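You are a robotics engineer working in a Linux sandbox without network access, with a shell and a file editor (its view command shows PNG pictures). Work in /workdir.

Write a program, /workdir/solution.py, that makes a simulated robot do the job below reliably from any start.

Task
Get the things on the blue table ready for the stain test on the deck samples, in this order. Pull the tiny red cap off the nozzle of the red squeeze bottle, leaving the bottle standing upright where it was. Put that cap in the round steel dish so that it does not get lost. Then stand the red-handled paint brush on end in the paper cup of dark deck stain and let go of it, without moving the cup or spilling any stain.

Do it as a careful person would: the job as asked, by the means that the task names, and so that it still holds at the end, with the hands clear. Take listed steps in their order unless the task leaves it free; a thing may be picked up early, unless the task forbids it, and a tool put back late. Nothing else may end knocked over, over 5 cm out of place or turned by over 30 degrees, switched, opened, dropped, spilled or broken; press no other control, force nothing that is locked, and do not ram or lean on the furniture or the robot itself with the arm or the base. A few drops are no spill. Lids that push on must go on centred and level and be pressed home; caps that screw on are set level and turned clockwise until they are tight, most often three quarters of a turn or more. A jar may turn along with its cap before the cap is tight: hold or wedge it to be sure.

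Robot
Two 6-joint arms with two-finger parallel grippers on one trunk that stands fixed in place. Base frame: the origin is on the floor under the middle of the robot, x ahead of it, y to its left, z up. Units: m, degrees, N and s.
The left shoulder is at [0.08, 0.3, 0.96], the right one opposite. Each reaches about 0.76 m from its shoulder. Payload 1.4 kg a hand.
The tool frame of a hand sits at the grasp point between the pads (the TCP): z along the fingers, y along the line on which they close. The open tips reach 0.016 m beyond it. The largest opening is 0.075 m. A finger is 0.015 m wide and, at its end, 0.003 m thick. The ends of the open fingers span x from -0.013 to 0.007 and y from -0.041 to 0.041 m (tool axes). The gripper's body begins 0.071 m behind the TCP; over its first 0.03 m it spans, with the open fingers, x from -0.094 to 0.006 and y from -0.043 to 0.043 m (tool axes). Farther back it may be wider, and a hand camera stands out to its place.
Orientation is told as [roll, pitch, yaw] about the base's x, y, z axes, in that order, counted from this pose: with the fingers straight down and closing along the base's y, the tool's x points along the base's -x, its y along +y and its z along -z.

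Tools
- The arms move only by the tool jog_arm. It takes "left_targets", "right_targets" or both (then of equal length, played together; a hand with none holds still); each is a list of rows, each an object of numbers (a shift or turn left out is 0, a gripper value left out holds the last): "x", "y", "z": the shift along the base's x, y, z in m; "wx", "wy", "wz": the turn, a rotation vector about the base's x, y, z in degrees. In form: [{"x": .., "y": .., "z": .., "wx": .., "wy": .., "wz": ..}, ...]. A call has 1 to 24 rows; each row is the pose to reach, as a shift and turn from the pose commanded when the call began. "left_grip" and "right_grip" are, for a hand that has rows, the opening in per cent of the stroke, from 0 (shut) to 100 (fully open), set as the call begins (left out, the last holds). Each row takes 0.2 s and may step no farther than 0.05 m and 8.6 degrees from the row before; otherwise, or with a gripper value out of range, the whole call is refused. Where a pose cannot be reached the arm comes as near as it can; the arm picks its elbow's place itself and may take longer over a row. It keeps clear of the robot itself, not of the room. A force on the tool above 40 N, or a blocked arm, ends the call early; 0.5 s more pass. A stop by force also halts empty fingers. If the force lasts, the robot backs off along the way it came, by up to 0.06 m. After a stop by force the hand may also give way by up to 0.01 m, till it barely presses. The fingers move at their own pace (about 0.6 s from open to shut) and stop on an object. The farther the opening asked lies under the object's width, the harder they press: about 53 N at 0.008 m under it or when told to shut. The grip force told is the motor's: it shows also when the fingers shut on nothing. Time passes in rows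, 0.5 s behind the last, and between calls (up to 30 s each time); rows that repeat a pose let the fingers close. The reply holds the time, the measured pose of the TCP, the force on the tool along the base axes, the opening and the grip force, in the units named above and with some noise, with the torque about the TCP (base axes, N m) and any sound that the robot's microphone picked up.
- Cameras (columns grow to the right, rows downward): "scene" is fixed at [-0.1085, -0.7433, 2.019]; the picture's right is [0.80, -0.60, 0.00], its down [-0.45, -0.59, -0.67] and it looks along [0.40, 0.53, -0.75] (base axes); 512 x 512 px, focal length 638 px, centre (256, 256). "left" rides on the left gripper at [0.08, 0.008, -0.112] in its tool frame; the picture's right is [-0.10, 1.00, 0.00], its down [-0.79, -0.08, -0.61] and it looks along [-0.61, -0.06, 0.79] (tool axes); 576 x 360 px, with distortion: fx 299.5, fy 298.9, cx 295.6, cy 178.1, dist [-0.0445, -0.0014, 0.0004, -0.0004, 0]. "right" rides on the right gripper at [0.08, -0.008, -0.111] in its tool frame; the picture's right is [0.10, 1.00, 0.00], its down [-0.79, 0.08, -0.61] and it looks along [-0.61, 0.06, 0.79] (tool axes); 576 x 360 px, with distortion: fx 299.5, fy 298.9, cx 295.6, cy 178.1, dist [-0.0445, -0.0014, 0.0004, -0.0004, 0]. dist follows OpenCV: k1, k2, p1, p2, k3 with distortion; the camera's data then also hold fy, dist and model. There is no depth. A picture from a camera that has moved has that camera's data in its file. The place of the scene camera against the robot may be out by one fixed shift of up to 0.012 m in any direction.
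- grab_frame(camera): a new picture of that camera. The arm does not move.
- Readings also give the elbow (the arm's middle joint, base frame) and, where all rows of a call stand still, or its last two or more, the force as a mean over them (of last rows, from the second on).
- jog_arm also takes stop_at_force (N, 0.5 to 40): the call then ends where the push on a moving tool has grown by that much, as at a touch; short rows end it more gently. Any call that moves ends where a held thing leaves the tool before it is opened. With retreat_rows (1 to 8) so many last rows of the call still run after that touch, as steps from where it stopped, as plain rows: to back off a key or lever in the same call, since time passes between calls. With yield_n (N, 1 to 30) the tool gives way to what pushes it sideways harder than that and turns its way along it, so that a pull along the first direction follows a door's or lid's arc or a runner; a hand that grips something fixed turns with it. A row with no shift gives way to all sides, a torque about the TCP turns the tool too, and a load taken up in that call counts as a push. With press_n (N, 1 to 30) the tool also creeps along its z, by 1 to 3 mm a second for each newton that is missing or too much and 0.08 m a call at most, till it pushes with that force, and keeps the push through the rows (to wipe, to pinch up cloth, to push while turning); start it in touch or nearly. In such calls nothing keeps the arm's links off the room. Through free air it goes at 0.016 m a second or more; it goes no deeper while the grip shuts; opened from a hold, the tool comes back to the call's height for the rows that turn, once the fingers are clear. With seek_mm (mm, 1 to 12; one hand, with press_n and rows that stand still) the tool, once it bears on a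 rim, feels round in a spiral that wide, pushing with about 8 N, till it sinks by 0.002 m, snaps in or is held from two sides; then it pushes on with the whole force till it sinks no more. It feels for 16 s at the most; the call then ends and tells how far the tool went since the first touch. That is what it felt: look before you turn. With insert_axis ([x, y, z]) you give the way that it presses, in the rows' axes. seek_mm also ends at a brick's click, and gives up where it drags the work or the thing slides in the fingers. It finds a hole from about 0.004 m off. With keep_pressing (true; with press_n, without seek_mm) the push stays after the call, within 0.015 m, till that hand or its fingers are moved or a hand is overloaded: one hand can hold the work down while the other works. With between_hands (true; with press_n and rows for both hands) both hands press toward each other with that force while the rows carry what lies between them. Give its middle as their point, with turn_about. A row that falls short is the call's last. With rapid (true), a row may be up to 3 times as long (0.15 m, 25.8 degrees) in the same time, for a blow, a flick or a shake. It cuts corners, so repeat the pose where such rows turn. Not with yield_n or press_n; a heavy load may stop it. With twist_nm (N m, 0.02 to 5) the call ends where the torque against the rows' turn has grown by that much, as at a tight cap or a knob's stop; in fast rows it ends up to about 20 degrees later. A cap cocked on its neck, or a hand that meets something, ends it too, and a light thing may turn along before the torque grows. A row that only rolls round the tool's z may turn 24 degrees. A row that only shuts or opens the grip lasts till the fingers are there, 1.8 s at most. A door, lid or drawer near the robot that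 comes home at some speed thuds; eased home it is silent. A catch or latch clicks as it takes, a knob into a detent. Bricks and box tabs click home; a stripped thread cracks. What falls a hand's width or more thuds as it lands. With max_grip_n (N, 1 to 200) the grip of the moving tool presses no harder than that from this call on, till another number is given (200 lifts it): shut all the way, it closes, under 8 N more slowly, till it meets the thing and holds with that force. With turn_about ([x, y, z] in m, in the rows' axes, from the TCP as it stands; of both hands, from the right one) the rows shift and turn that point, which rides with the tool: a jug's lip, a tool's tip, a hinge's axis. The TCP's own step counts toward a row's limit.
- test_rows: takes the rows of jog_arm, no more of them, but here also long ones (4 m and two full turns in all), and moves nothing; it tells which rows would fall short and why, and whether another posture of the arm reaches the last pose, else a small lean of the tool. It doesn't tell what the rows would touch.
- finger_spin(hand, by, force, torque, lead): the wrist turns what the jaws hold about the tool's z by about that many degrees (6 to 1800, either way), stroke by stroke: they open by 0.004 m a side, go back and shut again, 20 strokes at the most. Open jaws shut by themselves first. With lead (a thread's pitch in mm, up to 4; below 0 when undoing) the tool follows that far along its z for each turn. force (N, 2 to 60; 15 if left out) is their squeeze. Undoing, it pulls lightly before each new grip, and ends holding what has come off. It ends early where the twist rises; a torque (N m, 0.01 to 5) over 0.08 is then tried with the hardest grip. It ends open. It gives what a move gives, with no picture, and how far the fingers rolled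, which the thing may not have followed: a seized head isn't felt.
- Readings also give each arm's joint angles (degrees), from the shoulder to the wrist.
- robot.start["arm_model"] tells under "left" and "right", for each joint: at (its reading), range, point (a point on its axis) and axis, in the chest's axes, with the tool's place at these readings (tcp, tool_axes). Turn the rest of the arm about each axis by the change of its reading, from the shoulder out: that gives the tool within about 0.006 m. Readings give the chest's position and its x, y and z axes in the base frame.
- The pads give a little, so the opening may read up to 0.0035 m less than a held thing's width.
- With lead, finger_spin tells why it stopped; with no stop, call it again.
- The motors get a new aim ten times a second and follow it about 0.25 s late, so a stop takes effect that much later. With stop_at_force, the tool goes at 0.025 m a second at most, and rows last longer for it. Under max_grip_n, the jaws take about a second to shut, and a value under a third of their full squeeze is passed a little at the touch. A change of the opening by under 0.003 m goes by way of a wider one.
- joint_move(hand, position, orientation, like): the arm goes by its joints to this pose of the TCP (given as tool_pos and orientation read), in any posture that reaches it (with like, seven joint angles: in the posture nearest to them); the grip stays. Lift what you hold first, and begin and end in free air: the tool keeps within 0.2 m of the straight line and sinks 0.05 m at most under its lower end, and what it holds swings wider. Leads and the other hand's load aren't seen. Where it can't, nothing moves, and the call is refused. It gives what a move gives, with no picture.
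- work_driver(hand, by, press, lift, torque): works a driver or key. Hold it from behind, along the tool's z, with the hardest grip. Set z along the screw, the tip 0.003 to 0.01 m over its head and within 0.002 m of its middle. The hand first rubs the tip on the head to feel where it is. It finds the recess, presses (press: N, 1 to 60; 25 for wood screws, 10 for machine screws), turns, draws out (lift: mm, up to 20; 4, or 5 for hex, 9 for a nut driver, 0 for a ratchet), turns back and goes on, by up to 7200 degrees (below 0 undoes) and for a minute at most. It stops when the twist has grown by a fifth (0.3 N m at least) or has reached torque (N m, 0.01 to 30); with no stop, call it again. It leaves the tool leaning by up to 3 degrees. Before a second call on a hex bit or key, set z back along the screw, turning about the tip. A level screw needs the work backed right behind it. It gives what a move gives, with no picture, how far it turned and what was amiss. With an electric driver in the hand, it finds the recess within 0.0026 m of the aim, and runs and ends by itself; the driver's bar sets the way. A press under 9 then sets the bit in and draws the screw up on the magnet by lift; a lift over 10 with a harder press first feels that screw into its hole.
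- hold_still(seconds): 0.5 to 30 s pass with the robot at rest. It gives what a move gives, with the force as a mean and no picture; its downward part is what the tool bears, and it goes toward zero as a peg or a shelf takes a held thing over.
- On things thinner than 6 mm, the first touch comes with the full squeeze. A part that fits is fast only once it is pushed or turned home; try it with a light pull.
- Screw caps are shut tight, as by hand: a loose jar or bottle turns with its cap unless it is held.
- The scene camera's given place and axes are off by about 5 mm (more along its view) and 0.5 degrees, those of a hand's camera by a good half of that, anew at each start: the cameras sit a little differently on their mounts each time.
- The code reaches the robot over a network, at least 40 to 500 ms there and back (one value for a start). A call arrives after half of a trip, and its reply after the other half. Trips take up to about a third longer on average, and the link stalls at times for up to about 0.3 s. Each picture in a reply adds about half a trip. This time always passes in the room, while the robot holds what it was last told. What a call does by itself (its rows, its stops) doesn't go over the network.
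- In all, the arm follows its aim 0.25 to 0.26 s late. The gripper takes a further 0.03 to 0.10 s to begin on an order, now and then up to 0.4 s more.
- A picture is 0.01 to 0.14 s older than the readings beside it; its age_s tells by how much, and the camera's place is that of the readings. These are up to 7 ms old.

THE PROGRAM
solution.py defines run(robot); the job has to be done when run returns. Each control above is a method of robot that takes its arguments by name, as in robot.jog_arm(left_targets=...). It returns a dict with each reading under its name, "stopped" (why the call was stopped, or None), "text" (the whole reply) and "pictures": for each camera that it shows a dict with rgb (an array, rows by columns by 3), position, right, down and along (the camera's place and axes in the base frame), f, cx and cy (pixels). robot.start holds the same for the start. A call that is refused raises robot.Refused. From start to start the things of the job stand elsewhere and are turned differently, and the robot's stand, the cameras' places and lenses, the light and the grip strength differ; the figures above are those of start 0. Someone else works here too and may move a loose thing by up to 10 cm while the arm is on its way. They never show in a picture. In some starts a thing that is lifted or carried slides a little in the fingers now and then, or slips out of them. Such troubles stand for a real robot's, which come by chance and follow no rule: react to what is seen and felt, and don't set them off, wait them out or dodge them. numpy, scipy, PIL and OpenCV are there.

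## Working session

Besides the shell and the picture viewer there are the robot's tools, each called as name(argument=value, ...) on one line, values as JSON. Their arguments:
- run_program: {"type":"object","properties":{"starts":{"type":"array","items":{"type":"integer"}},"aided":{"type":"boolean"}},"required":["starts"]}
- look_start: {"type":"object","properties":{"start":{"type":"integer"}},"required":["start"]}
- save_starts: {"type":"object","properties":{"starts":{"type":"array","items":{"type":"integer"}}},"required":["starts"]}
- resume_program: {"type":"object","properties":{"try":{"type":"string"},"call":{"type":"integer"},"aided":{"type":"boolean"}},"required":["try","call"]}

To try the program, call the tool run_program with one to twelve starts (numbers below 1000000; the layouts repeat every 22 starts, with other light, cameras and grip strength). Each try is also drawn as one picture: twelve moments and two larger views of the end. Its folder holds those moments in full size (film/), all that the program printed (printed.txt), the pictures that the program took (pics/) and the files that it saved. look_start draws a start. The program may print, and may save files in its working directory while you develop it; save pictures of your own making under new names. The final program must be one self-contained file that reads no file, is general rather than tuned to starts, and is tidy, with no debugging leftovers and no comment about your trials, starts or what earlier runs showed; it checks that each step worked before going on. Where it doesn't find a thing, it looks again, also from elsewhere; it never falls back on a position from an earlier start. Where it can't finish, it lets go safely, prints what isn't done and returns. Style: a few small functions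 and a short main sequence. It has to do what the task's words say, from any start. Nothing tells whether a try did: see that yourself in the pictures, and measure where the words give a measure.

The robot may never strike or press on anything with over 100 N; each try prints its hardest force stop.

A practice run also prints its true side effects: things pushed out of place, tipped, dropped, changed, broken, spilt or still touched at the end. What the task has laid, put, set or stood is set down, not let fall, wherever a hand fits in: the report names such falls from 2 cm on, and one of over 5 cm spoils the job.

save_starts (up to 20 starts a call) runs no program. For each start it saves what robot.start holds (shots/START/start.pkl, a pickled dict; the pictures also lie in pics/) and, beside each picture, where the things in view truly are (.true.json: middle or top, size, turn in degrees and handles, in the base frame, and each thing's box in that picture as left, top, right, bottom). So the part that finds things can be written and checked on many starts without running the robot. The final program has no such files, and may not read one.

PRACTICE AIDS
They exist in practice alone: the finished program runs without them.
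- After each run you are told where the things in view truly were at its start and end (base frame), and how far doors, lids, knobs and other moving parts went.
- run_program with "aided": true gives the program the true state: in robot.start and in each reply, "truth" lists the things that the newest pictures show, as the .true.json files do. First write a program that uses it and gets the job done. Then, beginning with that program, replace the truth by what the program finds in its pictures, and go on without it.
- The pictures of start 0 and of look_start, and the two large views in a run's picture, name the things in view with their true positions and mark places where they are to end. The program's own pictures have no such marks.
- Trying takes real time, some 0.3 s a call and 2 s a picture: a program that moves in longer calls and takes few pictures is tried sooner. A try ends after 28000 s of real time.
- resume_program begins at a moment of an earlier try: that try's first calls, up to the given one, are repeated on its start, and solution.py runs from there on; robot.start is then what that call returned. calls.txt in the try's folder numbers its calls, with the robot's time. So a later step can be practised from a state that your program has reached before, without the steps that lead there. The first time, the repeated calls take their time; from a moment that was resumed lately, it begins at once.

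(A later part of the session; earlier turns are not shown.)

View /workdir/dev/s.png

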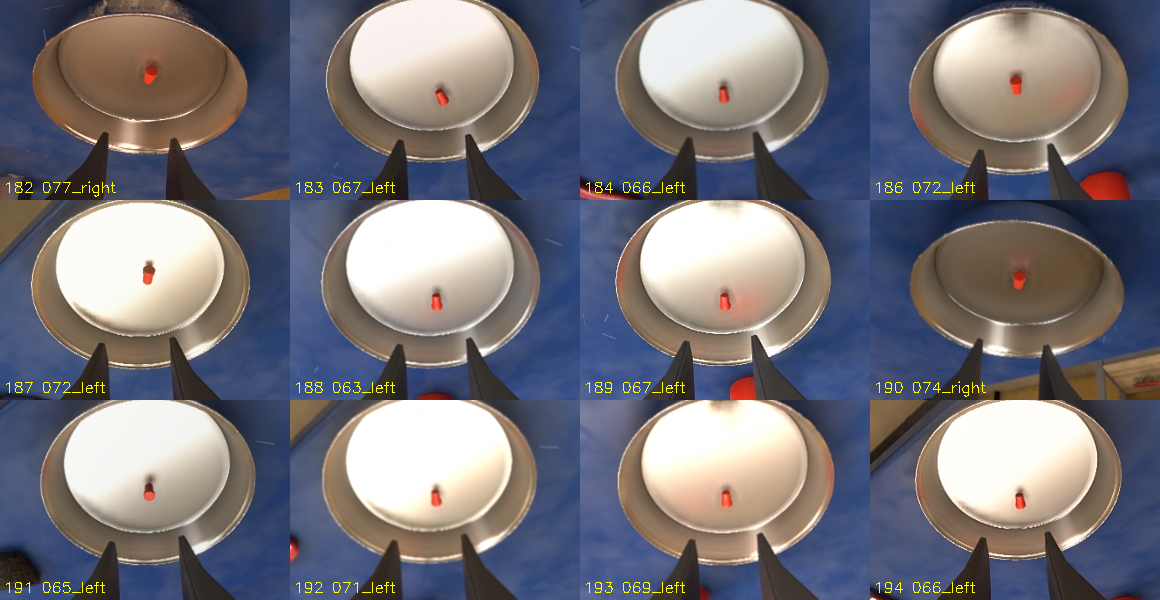

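View /workdir/dev/s.jpg

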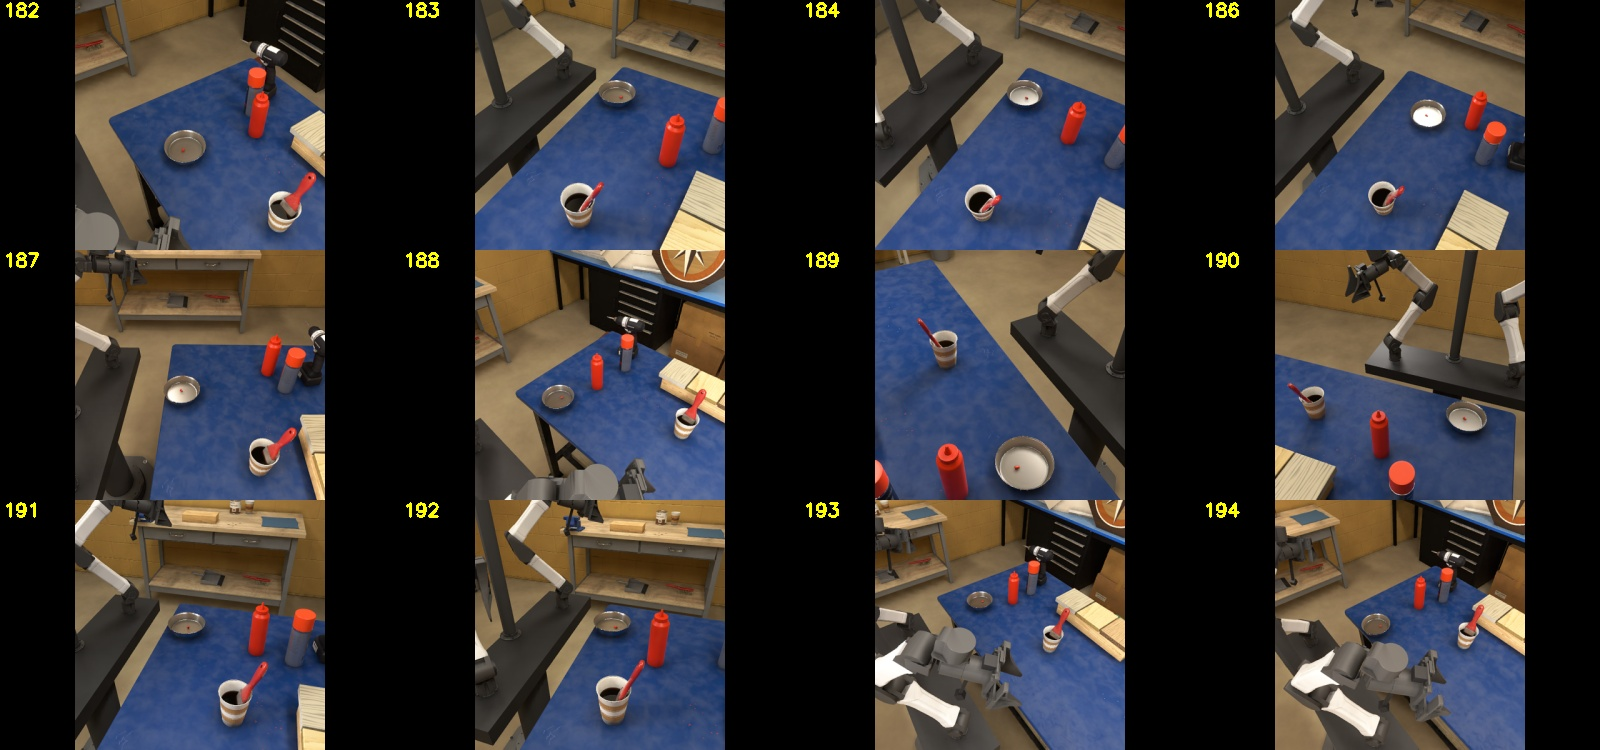

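```bash
cd /workdir; cat src/a_geom.py src/b_shapes.py src/c_vision.py
```

```text
"""Uncap the squeeze bottle, put the cap in the dish, stand the brush in the cup of stain.

The arms' readings are off by several degrees, so every grasp and every placement is steered by
fitting the outlines of the known things to the camera pictures. Poses are 4x4 matrices.
"""
import itertools

import cv2
import numpy as np
from numpy.linalg import inv, norm
from scipy.optimize import least_squares

TABLE = 0.9
X, Y, Z = np.eye(3)
DEG = np.pi / 180


class Trouble(Exception):
    """A step did not go as planned."""


# ---------------------------------------------------------------- geometry

def turn(vector):
    return cv2.Rodrigues(np.asarray(vector, float))[0]


def turn_vector(R):
    return cv2.Rodrigues(np.ascontiguousarray(R))[0].ravel()


def pose(p=(0, 0, 0), R=np.eye(3)):
    T = np.eye(4)
    T[:3, :3], T[:3, 3] = R, p
    return T


def apply(T, points):
    return np.asarray(points) @ T[:3, :3].T + T[:3, 3]


def nudge(T, shift=(0, 0, 0), rotation=(0, 0, 0), about=None):
    """T turned about a point (its own origin by default) and shifted, both in base axes."""
    about = T[:3, 3] if about is None else about
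    R = turn(rotation)
    return pose(about + R @ (T[:3, 3] - about) + shift, R @ T[:3, :3])


def difference(T, start):
    """The shift and the rotation (base axes) that lead from the pose start to T."""
    return T[:3, 3] - start[:3, 3], turn_vector(T[:3, :3] @ start[:3, :3].T)


def unit(v):
    return v / np.maximum(norm(v, axis=-1, keepdims=True), 1e-9)


def place(T):
    return T[:3, 3]


def heading(v):
    return np.arctan2(v[1], v[0])


def aim(yaw, pitch):
    """Tool axes with the fingers raised from straight down by pitch, toward the heading yaw."""
    return turn(yaw * Z) @ turn(-pitch * Y) @ np.diag([-1.0, 1, -1])


# ---------------------------------------------------------------- the things

class Shape:
    """Rings of points stacked along z (m), the colour of each stretch, and a ring where the colour changes."""

    def __init__(self, rings, colours, seam=None):
        fine, self.colours = [rings[0]], []
        for low, high, colour in zip(rings, rings[1:], colours):
            steps = int(abs(high[0, 2] - low[0, 2]) / 0.008) + 1
            fine += list(np.linspace(low, high, steps + 1)[1:])
            self.colours += [colour] * steps
        self.rings = np.array(fine)
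        self.middle = self.rings.mean((0, 1))
        self.radius, self.height = self.rings[..., 1].max(), self.rings[..., 2].max()
        self.seam = seam and self.colours.index(seam)


def oval_shape(rows, squareness=2, seam=None):
    """Rows of z, half width (y) and half thickness (x) in mm, and the colour from there on."""
    angle = np.arange(40) * np.pi / 20
    c, s = (np.sign(v) * np.abs(v) ** (2 / squareness) for v in (np.cos(angle), np.sin(angle)))
    rings = [np.stack([thick * c, wide * s, z + 0 * c], -1) / 1000 for z, wide, thick, _ in rows]
    return Shape(rings, [row[3] for row in rows], seam)


def round_shape(profile, colour):
    return oval_shape([(z, r, r, colour) for z, r in profile])


def finger_shape(side):
    sections = [(16, 5.8, -7, 2.8), (-15.4, 9, -28.9, 5.7), (-45, 9, -47.8, 18)]
    rings = [np.array([[low, 0, z], [high, 0, z], [low, side * thick, z], [high, side * 2.8, z]]) / 1000
             for z, low, high, thick in sections]
    return Shape(rings, ["dull"] * 2)


FINGERS = {side: finger_shape(side) for side in (-1, 1)}
BOTTLE_PROFILE = [(0, 24.5), (4, 28.5), (162, 28.5), (165.6, 28.1), (171, 23.8), (174, 20), (174.1, 21.5),
                  (188.5, 21.3), (189.5, 20.7), (189.6, 7.2), (213.1, 2.4)]
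CAP_PROFILE = [(0, 4.3), (1.9, 4.3), (2, 4), (11.4, 3.2)]
NOZZLE_TIP = BOTTLE_PROFILE[-1][0] / 1000
BOTTLE = round_shape(BOTTLE_PROFILE, "red")
CAPPED_BOTTLE = round_shape(BOTTLE_PROFILE + [(213.2 + z, r) for z, r in CAP_PROFILE], "red")
CAP = round_shape(CAP_PROFILE, "red")
DISH = round_shape([(39.6, 75), (41.6, 75)], "warm")
CUP = round_shape([(0, 30.5), (107.5, 43.3), (108.5, 45.2), (111.5, 45.2)], "warm")
HEAD_PROFILE = [(0, 25, 5, "dark"), (5, 26.5, 7.5, "dark"), (58, 26, 9, "warm")]
HANDLE_PROFILE = [(z, wide, thick, "red") for z, wide, thick in [
    (92.6, 25.9, 8), (93, 23, 6.6), (105, 21.3, 6), (112, 19, 6), (124, 13.4, 5.8), (132, 10.6, 5.4), (142, 9.5, 5.3),
    (154, 10.7, 5.4), (180, 14.6, 6.1), (192, 15, 6), (207, 13.5, 5.8), (214, 11.6, 5.4), (219, 7.2, 4.1),
    (222, 1.4, 1.7)]]
BRUSH = oval_shape(HEAD_PROFILE + HANDLE_PROFILE, 3, seam="red")
HANDLE = oval_shape(HANDLE_PROFILE, 3)


def standing(xy):
    return pose([xy[0], xy[1], TABLE])


def lying(xy, yaw):
    """Pose of the brush flat on the table, its middle at xy and its bristles toward yaw."""
    R = turn(yaw * Z) @ turn(-90 * DEG * Y)
    return pose(np.array([xy[0], xy[1], TABLE + 0.008]) - 0.111 * R[:, 2], R)


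# ---------------------------------------------------------------- seeing

def ramp(values, low, high):
    return np.clip((values - low) / (high - low), 0, 1)


class Part:
    """Something whose pose has an error for the fits to find; spread is how large that may be."""

    def __init__(self, spread):
        self.error, self.spread = np.zeros(6), np.array(spread, float)

    def corrected(self, T):
        return nudge(T, self.error[:3], self.error[3:])


class View(Part):
    """An undistorted picture with its colour maps, taken by an eye (the scene camera or an arm)."""

    def __init__(self, picture, eye=None):
        super().__init__([0.0007] * 3 + [0.1 * DEG] * 3)
        self.eye = eye
        self.T = pose(picture["position"], np.array([picture[k] for k in ("right", "down", "along")]).T)
        self.f = np.array([picture["f"], picture.get("fy", picture["f"])])
        self.centre = np.array([picture["cx"], picture["cy"]])
        self.rgb = np.asarray(picture["rgb"], np.float32)
        if "dist" in picture:
            K = np.array([[self.f[0], 0, self.centre[0]], [0, self.f[1], self.centre[1]], [0, 0, 1]])
            self.rgb = cv2.undistort(self.rgb, K, np.array(picture["dist"], float))
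        self.size = np.array(self.rgb.shape[1::-1])
        self.clear = np.pad(np.ones(self.size[::-1] - 6, np.uint8), 3)
        smooth = cv2.GaussianBlur(self.rgb, (0, 0), 0.6)
        self.tone = np.sqrt(smooth / 255)
        r, g, b = smooth.transpose(2, 0, 1)
        red = ramp((r - g - np.abs(g - b)) / (r + 20), 0.1, 0.4)
        warm = ramp((r - b) / (r + b + 20), -0.25, 0) * (1 - red)
        self.maps = {"red": red, "warm": warm, "dark": warm * (1 - ramp(r, 110, 190)),
                     "dull": 1 - ramp(np.abs(r - b), 25, 70)}

    def camera(self):
        return self.corrected(self.eye.camera(self))

    def project(self, points):
        """Pixels of points given in the camera's frame."""
        return points[..., :2] / np.maximum(points[..., 2:], 0.01) * self.f + self.centre

    def hide(self, points):
        """Leave out the part of the picture that these points (camera frame) enclose."""
        hull = cv2.convexHull(np.rint(self.project(points)).astype(np.int32))
        cv2.fillConvexPoly(self.clear, hull, 0)

    def shows(self, pixels):
        at = np.clip(np.rint(pixels), 0, self.size - 1).astype(int)
        return self.clear[at[..., 1], at[..., 0]] > 0

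    def sample(self, colours, pixels):
        """For each row of pixels, how much they look like that row's colour."""
        values = np.zeros(pixels.shape[:-1])
        for colour in set(colours):
            rows = colours == colour
            values[rows] = lookup(self.maps[colour], pixels[rows])
        return values

    def edge(self, colours, inner, outer):
        """How much these pairs of pixels look like the inside and outside of a thing of that colour."""
        step = norm(lookup(self.tone, inner) - lookup(self.tone, outer), axis=-1)
        return self.sample(colours, inner) * (1 - 0.6 * self.sample(colours, outer)) * step / (step + 0.08) * 1.3


def lookup(image, pixels):
    if not pixels.size:
        return np.zeros(pixels.shape[:-1] + image.shape[2:])
    return cv2.remap(image, pixels.astype(np.float32), None, cv2.INTER_LINEAR, borderMode=cv2.BORDER_REPLICATE)


def outline(view, shape, T):
    """Edge points (own frame), their outward normals, lengths and colours for a shape at T (camera frame)."""
    seen = apply(T, shape.rings)
    pixels = np.clip(view.project(seen), -3000, 3000).astype(np.float32)
    covered = np.zeros((1024, 1024), np.uint8)
    origin = np.maximum(pixels.min((0, 1)), -100) - 4
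    zoom = 1000 / max((np.minimum(pixels.max((0, 1)), view.size + 100) - origin).max() + 4, 100)
    starts, ends, colours = [], [], []
    for i, colour in enumerate(shape.colours):
        if seen[i:i + 2, :, 2].min() > 0.03:
            flat = pixels[i:i + 2].reshape(-1, 2)
            hull = cv2.convexHull(flat, returnPoints=False).ravel()
            cv2.fillConvexPoly(covered, np.rint((flat[hull] - origin) * zoom).astype(np.int32), 1)
            corners = shape.rings[i:i + 2].reshape(-1, 3)[hull]
            starts += list(corners)
            ends += list(np.roll(corners, -1, 0))
            colours += [colour] * len(hull)
    count = len(starts)
    if shape.seam:
        ring = seen[shape.seam]
        facing = (unit(ring - ring.mean(0)) * unit(ring)).sum(1) < -0.1
        corners = shape.rings[shape.seam]
        starts += list(np.roll(corners, -1, 0)[facing])
        ends += list(corners[facing])
        colours += [shape.colours[shape.seam]] * facing.sum()
    starts, ends = np.reshape(starts, (-1, 3)), np.reshape(ends, (-1, 3))
    points = (starts + ends) / 2
    along = view.project(apply(T, ends)) - view.project(apply(T, starts))
    normals = unit(along[:, ::-1] * [1, -1])
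    at = np.clip(np.rint((view.project(apply(T, points)) - origin) * zoom + 2 * normals), 0, 1023).astype(int)
    keep = (covered[at[:, 1], at[:, 0]] == 0) | (np.arange(len(points)) >= count)
    return points[keep], normals[keep], norm(along, axis=1)[keep], np.array(colours)[keep]


def enough(lengths):
    """The length of outline (pixels) that has to be in view to tell a thing by."""
    return max(min(0.7 * lengths.sum(), 300), 1)


def match_edges(view, shape, T, reach):
    """Where the picture has the shape's edges: points, normals, found pixels, weights, share found."""
    points, normals, lengths, colours = outline(view, shape, T)
    pixels, needed = view.project(apply(T, points)), enough(lengths)
    keep = view.shows(pixels + 4 * normals) & view.shows(pixels - 4 * normals)
    points, normals, lengths, colours, pixels = (a[keep] for a in (points, normals, lengths, colours, pixels))
    steps = np.arange(-reach - 2, reach + 2.1, 0.5)
    lines = pixels[:, None] + steps[:, None] * normals[:, None]
    drop = view.edge(colours, lines[:, :-8], lines[:, 8:])
    best = (drop * (1 - 0.4 * (steps[4:-4] / reach) ** 2)).argmax(1)
    rows = np.arange(len(points))
    window = best[:, None] + np.arange(9)
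    rgb = lookup(view.rgb, lines[rows[:, None], window])
    slope = np.maximum((np.diff(rgb, axis=1) * (rgb[:, -1:] - rgb[:, :1])).sum(-1), 0) ** 2 + 1e-6
    offset = (slope * (steps[window[:, 1:]] - 0.25)).sum(1) / slope.sum(1)
    strength = ramp(drop[rows, best], 0.2, 0.5)
    share = (strength * lengths * (np.abs(offset) < 1.6)).sum() / max(lengths.sum(), needed)
    return points, normals, pixels + offset[:, None] * normals, np.sqrt(strength * np.minimum(lengths, 12) / 4), share


def scan(view, shape, T, shifts):
    """How well the shape's outline fits the picture at T moved by each of the shifts (camera frame)."""
    points, normals, lengths, colours = outline(view, shape, T)
    near = (np.abs(view.project(apply(T, points)) - view.size / 2) < view.size / 2 + 30).all(1)
    needed, lengths = enough(lengths), lengths * near
    if lengths.sum() < 20:
        return np.zeros(len(shifts))
    picks = np.searchsorted(np.cumsum(lengths), (np.arange(70) + 0.5) / 70 * lengths.sum())
    seen = apply(T, points[picks])[:, None] + shifts
    pixels = view.project(seen)
    margin = normals[picks, None] * np.clip(0.004 * view.f[0] / np.maximum(seen[..., 2:], 0.01), 2, 10)
    visible = view.shows(pixels)
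    edges = view.edge(colours[picks], pixels - margin, pixels + margin)
    return (edges * visible).sum(0) / np.maximum(visible.sum(0), 70 * needed / lengths.sum())


def search(view, shape, poses, spots):
    """The best of the poses, moved to the best of the spots, and its score."""
    to_camera = inv(view.camera())
    picks = np.linspace(0, len(shape.colours) - 1, 8).astype(int)
    best = 0, None
    for T in poses:
        axis = apply(T, shape.rings[picks].mean(1))
        pixels = view.project(apply(to_camera, axis[:, None] + spots))
        visible = view.shows(pixels)
        match = (view.sample(np.array(shape.colours)[picks], pixels) * visible).sum(0)
        likely = spots[match > 0.55 * np.maximum(visible.sum(0), 1)]
        tiles = np.floor(likely[:, :2] / 0.06) @ [1, 100]
        for tile in set(tiles):
            group = likely[tiles == tile]
            middle = group.mean(0)
            scores = scan(view, shape, to_camera @ nudge(T, middle), (group - middle) @ to_camera[:3, :3].T)
            if scores.max() > best[0]:
                best = scores.max(), nudge(T, group[scores.argmax()])
    return best


def red_specks(view, height):
    """Places at that height where the view shows something as red and as small as the cap.

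    Each comes with the share of its surroundings that is bare table.
    """
    count, labels, stats, centres = cv2.connectedComponentsWithStats((view.maps["red"] > 0.4) * view.clear)
    camera, angles = view.camera(), np.arange(0, 360, 15) * DEG
    circle = np.c_[np.cos(angles), np.sin(angles)]
    specks = []
    for i in range(1, count):
        ray = camera[:3, :3] @ np.r_[(centres[i] - view.centre) / view.f, 1]
        depth = (height - camera[2, 3]) / min(ray[2], -1e-6)
        if stats[i, 4] > 5 and 30e-6 < stats[i, 4] * depth ** 2 / view.f.prod() / norm(ray) < 220e-6:
            r, g, b = view.rgb[labels == i].T
            around = lookup(view.rgb, centres[i] + 0.016 / depth * view.f * circle[None])[0]
            if ((r - np.maximum(g, b)) / (r + 10)).max() > 0.48:
                specks.append((place(camera) + depth * ray, (around[:, 2] > 1.2 * around[:, 0]).mean()))
    return specks


def grid(*spans):
    """All combinations of the values from -half to half in the given steps, one (half, step) an axis."""
    axes = [np.arange(-round(half / step), round(half / step) + 1) * step for half, step in spans]
    return np.array(list(itertools.product(*axes)))


def align(view, things, slack):
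    """The things' poses in the camera's frame, swung together by up to slack pixels to suit the picture."""
    swings = grid((slack, 2), (slack, 2), (0, 1)) / view.f[0]
    poses = [inv(view.camera()) @ thing.pose() for thing in things]
    scores = sum(scan(view, thing.shape, T, np.cross(swings, apply(T, thing.shape.middle))) ** 2
                 for thing, T in zip(things, poses))
    swing = swings[(scores * (1 - 0.2 * (norm(swings, axis=1) * view.f[0] / slack) ** 2)).argmax()]
    return [pose(R=turn(swing)) @ T for T in poses]


def fit(views, things, parts, slack=12):
    """Change the errors of the parts, each within about its spread, till the things' outlines suit the views.

    Returns, for each view and thing, the share of the outline that the picture bears out.
    """
    before = np.array([part.error for part in parts])
    spread = np.array([part.spread for part in parts], float)
    pairs = list(itertools.product(views, things))

    def poses():
        return [A @ B for A, B in itertools.product([inv(v.camera()) for v in views], [t.pose() for t in things])]

    def match(starts, reach):
        return [match_edges(view, thing.shape, T, reach) for (view, thing), T in zip(pairs, starts)]

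    def misfit(x, matches, scale):
        change = np.zeros(spread.shape)
        change[spread > 0] = x
        for part, error in zip(parts, before + change * spread):
            part.error = error
        rows = [x]
        for (view, _), T, (points, normals, found, weights, _) in zip(pairs, poses(), matches):
            miss = ((view.project(apply(T, points)) - found) * normals).sum(1)
            rows.append(weights * np.sign(miss) * scale * np.sqrt(np.log1p((miss / scale) ** 2)))
        return np.concatenate(rows)

    x = np.zeros((spread > 0).sum())
    starts = [T for view in views for T in align(view, things, slack)]
    for reach in (8, 6, 4, 3, 2):
        x = least_squares(misfit, x, args=(match(starts, reach), reach / 3), method="lm", max_nfev=8 * len(x)).x
        misfit(x, [], 1)
        starts = poses()
    return np.reshape([m[4] for m in match(starts, 2)], (len(views), len(things)))
```

```bash
cd /workdir; cat src/d_robot.py src/e_bench.py
```

```text
# ---------------------------------------------------------------- the robot

JOINTS = [0, 1, 3, 4, 5, 6]  # the third reading belongs to no joint
OPEN, HALF_OPEN, NARROW = 0.075, 0.055, 0.03
FINGER_COVER = [(0, 0.008, 0.008), (-0.008, -0.015, 0.018), (-0.02, -0.05, 0.03)]
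FINGER_SPHERES = 2 * len(FINGER_COVER)
HAND_COVER = [(-0.044, 0, -0.11, 0.055), (-0.044, 0, -0.165, 0.05), (0.08, 0, -0.112, 0.026), (0.04, 0, -0.125, 0.02)]
BRUSH_COVER = [(0, y, z) for y in (-0.016, 0, 0.016) for z in (0.012, 0.052, 0.092)] + [(0, 0, 0.185), (0, 0, 0.21)]


class Thing(Part):
    """A shape at a pose, given in the base frame or, while an arm holds it, in that arm's tool frame."""

    def __init__(self, name, shape, T=None, holder=None):
        super().__init__([0] * 6)
        self.name, self.shape = name, shape
        self.put(T, holder)

    def put(self, T, holder=None):
        """Set the pose (base frame, or None if it is not known) and the arm that holds the thing."""
        self.T, self.holder, self.error = inv(holder.tool()) @ T if holder else T, holder, np.zeros(6)
        on_table = [0.01, 0.01, 0, 0, 0, 0.1 * (self.shape is BRUSH)]
        self.spread = [0.004] * 3 + [0.03, 0.1, 0.03] if holder else on_table

    def local(self):
        return self.corrected(self.T)

    def pose(self):
        return self.holder.tool() @ self.local() if self.holder else self.local()

    def middle(self):
        return apply(self.pose(), self.shape.middle)


class SceneCamera(Part):
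    def __init__(self, robot):
        super().__init__([0.007] * 3 + [0.5 * DEG] * 3)
        self.robot = robot

    def camera(self, view):
        return self.corrected(view.T)

    def look(self):
        return View(self.robot.grab_frame(camera="scene")["pictures"]["scene"], self)


class Arm(Part):
    """An arm with its camera. Its error is that of the joint readings; postures are true joint angles."""

    def __init__(self, robot, side):
        super().__init__([2 * DEG] * 6)
        self.robot, self.side, self.load, self.heard = robot, side, None, ""
        model, chest = robot.start["arm_model"][side], np.array(robot.start["chest position"])
        self.rest, self.limits = (np.array(model[key])[JOINTS] * DEG for key in ("at", "range"))
        self.pivots, self.axes = np.array(model["point"])[JOINTS] + chest, unit(np.array(model["axis"])[JOINTS])
        self.rest_tool = pose(model["tcp"] + chest, turn(turn_vector(np.array(model["tool_axes"], float).T)))
        self.read(robot.start)
        self.command = self.fk(self.angles)
        self.lens = inv(self.command) @ View(robot.start["pictures"][side]).T
        self.mount, self.calibrated = Part([0.003] * 3 + [0.3 * DEG] * 3), False

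    def frames(self, q):
        T, frames = np.eye(4), []
        for pivot, axis, angle in zip(self.pivots, self.axes, q - self.rest):
            R = turn(axis * angle)
            T = T @ pose(pivot - R @ pivot, R)
            frames.append(T)
        return np.array(frames)

    def fk(self, q):
        return self.frames(q)[-1] @ self.rest_tool

    def joints(self, frames):
        """The joints' pivots and axes in the base frame."""
        pivots, axes = (np.einsum("nij,nj->ni", frames[:, :3, :3], v) for v in (self.pivots, self.axes))
        return pivots + frames[:, :3, 3], axes

    def step(self, q, T, damping):
        """A damped change of the posture q that brings the tool nearer to T, and how far off it is."""
        frames = self.frames(q)
        now, (pivots, axes) = frames[-1] @ self.rest_tool, self.joints(frames)
        miss = np.concatenate(difference(T, now)) * [1, 1, 1, 0.2, 0.2, 0.2]
        J = np.r_[np.cross(axes, place(now) - pivots).T, 0.2 * axes.T]
        return J.T @ np.linalg.solve(J @ J.T + damping ** 2 * np.eye(6), miss), norm(miss)

    def ik(self, T, q=None, margin=0.0, within=0.0):
        """The posture near q that puts the tool at T, or within that of it, that far from the joints' stops."""
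        if q is None:
            q = np.array([self.swing(place(T)), 20 * DEG, 80 * DEG, 30 * DEG, 90 * DEG, 0])
        for _ in range(30):
            step, miss = self.step(q, T, 0.03 if within else 0.0055)
            if miss < 5e-5:
                return q
            q = np.clip(q + step * min(1, 0.5 / np.abs(step).max()), *(self.limits + [margin, -margin]).T)
        return q if miss < within else None

    def slack(self, q):
        """How much farther the arm could stretch from posture q."""
        shoulder, elbow, wrist = self.joints(self.frames(q))[0][1:4]
        return norm(elbow - shoulder) + norm(wrist - elbow) - norm(wrist - shoulder)

    def overhang(self, q):
        """How far the wrist stands out from the first joint's axis; the tool cannot be steered across that axis."""
        pivots, axes = self.joints(self.frames(q))
        return (pivots[4] - pivots[0]) @ np.cross(axes[1], Z)

    def bearing(self, point):
        return heading(point - self.pivots[0])

    def swing(self, point):
        """The angle of the first joint that points the arm at a point."""
        return self.bearing(point) * self.axes[0, 2]

    def read(self, reply):
        roll, pitch, yaw = np.array(reply[self.side + "_orientation"]) * DEG
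        T = pose(reply[self.side + "_tool_pos"], turn(yaw * Z) @ turn(pitch * Y) @ turn(roll * X) @ aim(0, 0))
        rough = np.array(reply[self.side + "_joint angles"])[JOINTS] * DEG
        fine = self.ik(T, rough, -1)
        self.angles, self.width = rough if fine is None else fine, float(reply[self.side + "_grip_width"])

    def posture(self):
        return self.angles + self.error

    def tool(self):
        return self.fk(self.posture())

    def camera(self, view):
        return self.fk(view.angles + self.error) @ self.mount.corrected(self.lens)

    def fingers(self):
        return [Thing("finger", FINGERS[side], self.tool() @ pose(side * self.width / 2 * Y), self) for side in FINGERS]

    def look(self, hide_fingers=True):
        view = View(self.robot.grab_frame(camera=self.side)["pictures"][self.side], self)
        angles = self.ik(view.T @ inv(self.lens), self.angles, -1)
        view.angles = self.angles = self.angles if angles is None else angles
        view.clear[275:] = 0
        for finger in self.fingers() * hide_fingers:
            view.hide(apply(inv(self.mount.corrected(self.lens)) @ finger.T, finger.shape.rings.reshape(-1, 3)))
        return view

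    def calibrate(self):
        """Find how the camera sits on the hand from the fingers; this needs a light ground behind them."""
        if not self.calibrated:
            view, fingers = self.look(hide_fingers=False), self.fingers()
            self.mount.error = np.zeros(6)
            self.calibrated = fit([view], fingers, [self.mount], 24).min() > 0.55

    def spheres(self, q=None, opening=None):
        """Spheres (x, y, z, radius) that cover the fingers, the hand, its load and the forearm in posture q."""
        frames = self.frames(self.posture() if q is None else q)
        tool, (pivots, _) = frames[-1] @ self.rest_tool, self.joints(frames)
        width = opening or self.width
        hand = [(x, side * width / 2, z, r) for side in (-1, 1) for x, z, r in FINGER_COVER] + HAND_COVER
        if self.load and self.load.shape is BRUSH and not opening:
            hand += [(*point, 0.012) for point in apply(self.load.local(), BRUSH_COVER)]
        hand = np.array(hand)
        return np.r_[np.c_[apply(tool, hand[:, :3]), hand[:, 3]], np.c_[np.linspace(*pivots[2:4], 5), [0.045] * 5]]

    def jog(self, poses, **options):
        """Send the tool through poses (as the readings give them) from where it reads to be."""
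        base = self.fk(self.angles)
        for first in range(0, len(poses), 24):
            batch = poses[first:first + 24]
            steps = [np.concatenate(difference(T, base)) / [1, 1, 1, DEG, DEG, DEG] for T in batch]
            rows = [dict(zip(("x", "y", "z", "wx", "wy", "wz"), step.tolist())) for step in steps]
            reply = self.robot.jog_arm(**{self.side + "_targets": rows}, **options)
            self.read(reply)
            base, self.heard = batch[-1], self.heard + (reply.get("heard") or "")
            ordered = nudge(self.command, steps[-1][:3], DEG * steps[-1][3:])
            self.command = self.fk(self.angles) if reply["stopped"] else ordered
            if self.load and (self.width < 0.004 or "left the tool" in (reply["stopped"] or "")):
                lost, self.load = self.load, None
                lost.put(None)
                raise Trouble(f"the {lost.name} slipped out of the fingers")
            if reply["stopped"]:
                raise Trouble(f"the {self.side} arm was stopped: {reply['stopped']}")

    def follow(self, postures, pace=0.04):
        """Go through the postures by the joints, by about pace metres a row."""
        poses = []
        for a, b in zip([self.posture()] + postures, postures):
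            fine = [self.fk(q - self.error) for q in np.linspace(a, b, 9)]
            length = 8 * max(max(norm(shift), 0.3 * norm(swing)) for shift, swing in map(difference, fine[1:], fine))
            poses += [self.fk(q - self.error) for q in np.linspace(a, b, int(length / pace) + 2)[1:]]
        self.jog(poses)

    def move(self, T, pace=0.015, within=None):
        """Go straight to T and, if a tolerance is given, settle there."""
        now, postures = self.tool(), [self.posture()]
        shift, rotation = difference(T, now)
        if not within or norm(shift) > 0.006:
            for share in np.linspace(0, 1, int(norm(shift) / 0.04) + 2)[1:]:
                postures.append(self.ik(nudge(now, share * shift, share * rotation), postures[-1], -3 * DEG, 0.008))
                if postures[-1] is None:
                    raise Trouble(f"the {self.side} arm does not reach")
            self.follow(postures[1:], pace)
        if within:
            self.settle(T, within)

    def settle(self, T, within, urge=0.02):
        """The joints stop short on their friction: urge them on, but not so far as to lean on anything."""
        urged = np.zeros(3)
        for _ in range(8):
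            goal = self.posture() + self.step(self.posture(), T, 0.1)[0]
            shift = place(self.fk(goal)) - place(self.tool())
            if norm(shift) < within or norm(urged) > urge:
                return
            urged += shift
            self.follow([goal], 0.01)

    def pull(self, distance):
        """Run the command upward, shared among the joints so that the force on the tool is straight up."""
        pivots, axes = self.joints(self.frames(self.posture()))
        levers = np.cross(axes, place(self.tool()) - pivots)[:, 2]
        self.follow([self.posture() + distance * levers / (levers @ levers)], 0.01)

    def feel_table(self):
        """Set the fingertips lightly on the table, and correct the arm's error by the height at which they stop."""
        self.jog([self.fk(self.angles)] * 20, press_n=2)
        self.command = self.fk(self.angles)
        lowest = min(apply(finger.pose(), finger.shape.rings)[..., 2].min() for finger in self.fingers())
        self.error = self.error + self.step(self.posture(), nudge(self.tool(), (TABLE - lowest) * Z), 0.01)[0]

    def relax(self):
        """Bring the command back to the tool if it has run ahead, so that the arm neither presses nor pulls."""
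        now = self.fk(self.angles)
        shift, rotation = difference(now, self.command)
        if norm(shift) > 0.01:
            self.jog([nudge(now, share * shift, share * rotation) for share in np.linspace(0, 1, 7)[1:]])

    def grip(self, width, force=200):
        rows = [self.fk(self.angles)] * (4 if force == 200 else 8)
        self.jog(rows, max_grip_n=force, **{self.side + "_grip": 100 * width / OPEN})


# ---------------------------------------------------------------- the bench

SEEN = 0.55  # the share of an outline that shows a thing to be there
SPOTS = grid((0.33, 0.006), (0.55, 0.006), (0, 1)) + [0.58, -0.08, 0]
UP, PARK = np.array([[0, -25, 80, 70, 90, 0], [-40, -40, 90, 60, 90, 0]]) * DEG
LOOKOUTS = np.array([[30, -10, 76, 84, 90, 0], [5, -25, 88, 82, 90, 0], [45, -25, 88, 82, 90, 0]]) * DEG
MARGIN = 6 * DEG
PASSING = 0.024  # the room that a moving hand or load needs
DISH_FLOOR = 0.017


def raised(q, angle):
    """The posture with the whole arm swung up about the shoulder."""
    return q - [0, angle, 0, 0, 0, 0]


def raisings(arm, q):
    """The posture, and the same raised by steps for as long as the wrist stays in front of the shoulder."""
    return [q] + [up for up in (raised(q, angle * DEG) for angle in range(8, 60, 8)) if arm.overhang(up) > 0.08]


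class Bench:
    """The things on the table, the eyes that find them and the arms that move among them."""

    def __init__(self, robot):
        self.robot, self.scene, self.arms = robot, SceneCamera(robot), [Arm(robot, "left"), Arm(robot, "right")]
        self.bottle, self.dish = Thing("bottle", CAPPED_BOTTLE), Thing("dish", DISH)
        self.cup, self.brush, self.cap = Thing("cup", CUP), Thing("brush", BRUSH), Thing("cap", CAP)
        self.things = [self.bottle, self.dish, self.cup, self.brush]
        self.used_lookouts = []

    def other(self, arm):
        return self.arms[arm is self.arms[0]]

    def dish_floor(self):
        return apply(self.dish.pose(), DISH_FLOOR * Z)

    def in_dish(self, point):
        return bool(norm((point - self.dish_floor())[:2]) < 0.065)

    def known(self):
        return [thing for thing in self.things if thing.T is not None and not thing.holder]

    def find(self, thing, views, within=np.inf):
        """Search the views for a thing, within a distance of its last place. Returns whether it was found."""
        poses, spots = [standing((0, 0))], SPOTS
        if thing.holder:
            tool, T = thing.holder.tool(), thing.pose()
            poses = [nudge(T, rotation=swing * DEG * tool[:3, 1], about=place(tool)) for swing in range(-60, 61, 3)]
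            spots = grid((0.008, 0.004), (0.008, 0.004), (0.03, 0.005))
        elif thing is self.brush:
            poses = [lying((0, 0), yaw * DEG) for yaw in range(0, 360, 10)]
        if thing.T is not None and not thing.holder:
            spots = SPOTS[norm((SPOTS - thing.middle())[:, :2], axis=1) < within]
        for view in views:
            score, T = search(view, thing.shape, poses, spots)
            if score > (0.45 if thing in (self.dish, self.brush) else 0.72):
                candidate = Thing(thing.name, thing.shape, T, thing.holder)
                if fit([view], [candidate], [candidate], 4) > SEEN:
                    thing.put(candidate.pose(), thing.holder)
                    return True
        return False

    def locate(self, thing, views, arm=None):
        """Fit a thing and an arm's error to new views, searching them if need be. Returns whether they show it."""
        if thing is self.cap:
            return self.spot_cap(views[0])
        parts = [thing, arm] if arm else [thing]
        for search_again in (True, False):
            before = [part.error for part in parts]
            shares = fit(views, [thing], parts).ravel()
            if (shares[:2].max() if thing.holder else shares[0]) > SEEN:
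                return True
            for part, error in zip(parts, before):
                part.error = error
            if not (search_again and self.find(thing, views, 0.13)):
                return False

    def spot_cap(self, view):
        """Place the fallen cap at the nearest red speck that the view shows. Returns whether there is one."""
        was = place(self.cap.pose())
        spots = [spot for spot, _ in red_specks(view, was[2]) if norm(spot - was) < 0.024]
        if spots:
            self.cap.put(pose(min(spots, key=lambda spot: norm(spot - was))))
        return bool(spots)

    def watch(self, thing, arm, arm_moved=True):
        """Measure a thing with an arm's camera and the scene camera; it has to be about where it was."""
        was, views = thing.middle(), [arm.look(), self.scene.look()]
        if not self.locate(thing, views, arm if arm_moved else None):
            raise Trouble(f"the {thing.name} is not where the {arm.side} hand looks for it")
        if norm(thing.middle() - was) > 0.025:
            raise Trouble(f"the {thing.name} has been moved")
        return views

    def refresh(self):
        """Notice things that have been moved; returns those that the scene camera does not show."""
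        views = [self.scene.look()]
        return [thing for thing in self.known() if not self.locate(thing, views)]

    def look_around(self):
        """Views of the table from the scene camera and from the free hands."""
        views = [self.scene.look()]
        for arm in self.arms:
            if not arm.load:
                for q in LOOKOUTS:
                    self.travel(arm, q)
                    arm.calibrate()
                    views.append(arm.look())
                self.travel(arm, PARK)
        return views

    def survey(self):
        """Find the things, and with them the errors of the arms and the cameras."""
        for arm in self.arms:
            arm.follow([UP, PARK])
        views = self.look_around()
        for thing in self.things:
            self.find(thing, views[:1])
        fit(views, self.known(), [self.scene, *self.arms, *self.known(), *views[1:]], 36)
        for arm in self.arms:
            arm.spread = [0.4 * DEG] * 6
        for thing in self.things:
            if thing.T is None:
                self.find(thing, views[1:])

    def require(self, *things):
        """Make sure of the things' places, looking from the hands for any that the scene camera does not show."""
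        unseen = self.refresh()
        missing = [thing for thing in things if thing in unseen or thing.T is None]
        views = self.look_around() if missing else []
        for thing in missing:
            if not self.find(thing, views):
                raise Trouble(f"the {thing.name} was not found")

    def gaps(self, centres, radii, ignore=()):
        """The room between each sphere and the things that stand on the table."""
        gaps = np.ones(len(centres))
        for thing in (self.bottle, self.dish, self.cup):
            if thing not in ignore and thing.T is not None:
                away = centres - place(thing.pose())
                out, over = norm(away[:, :2], axis=1) - thing.shape.radius, away[:, 2] - thing.shape.height
                gaps = np.minimum(gaps, np.hypot(np.maximum(out, 0), np.maximum(over, 0)) - radii)
        return gaps

    def room(self, arm, postures, ignore=(), opening=None):
        """The least room that the arm has to the things, the other arm and the table in these postures.

        With an opening, the fingers are at work: they may touch the table, and the load is left out.
        """
        if any(q is None for q in postures):
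            return -1
        spheres, others = np.array([arm.spheres(q, opening) for q in postures]), self.other(arm).spheres()
        above = (spheres[..., 2] - spheres[..., 3] - TABLE)[:, FINGER_SPHERES * bool(opening):]
        spheres = spheres.reshape(-1, 4)
        between = norm(spheres[:, None, :3] - others[:, :3], axis=-1) - spheres[:, 3:] - others[:, 3]
        return min(self.gaps(spheres[:, :3], spheres[:, 3], ignore).min(), between.min() - 0.02, above.min())

    def travel(self, arm, goal, pace=0.04):
        """Go to a posture by the lowest route that keeps clear; only the rise and the descent may be tight."""
        if goal is None:
            raise Trouble(f"the {arm.side} arm does not reach")
        start = arm.posture()
        wanted = min(0.04, self.room(arm, [start, goal]) - 0.004)
        vias = itertools.product(raisings(arm, start), raisings(arm, goal))
        routes = []
        for via in sorted(vias, key=lambda via: sorted((place(arm.fk(q))[2] for q in via), reverse=True)):
            route = [*via, goal]
            up, across, down = (self.room(arm, np.linspace(a, b, 14)) for a, b in zip([start] + route, route))
            spare = min(up - wanted, across - max(wanted, PASSING), down - wanted)
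            routes.append((spare, min(up, across, down), route))
            if spare > 0:
                break
        _, room, route = max(routes, key=lambda option: option[0])
        if room < min(0.005, wanted):
            raise Trouble(f"the {arm.side} arm has no clear way")
        arm.follow(route, pace)
        arm.command = arm.fk(arm.angles)  # in free air the two agree, even if a row has fallen short
```

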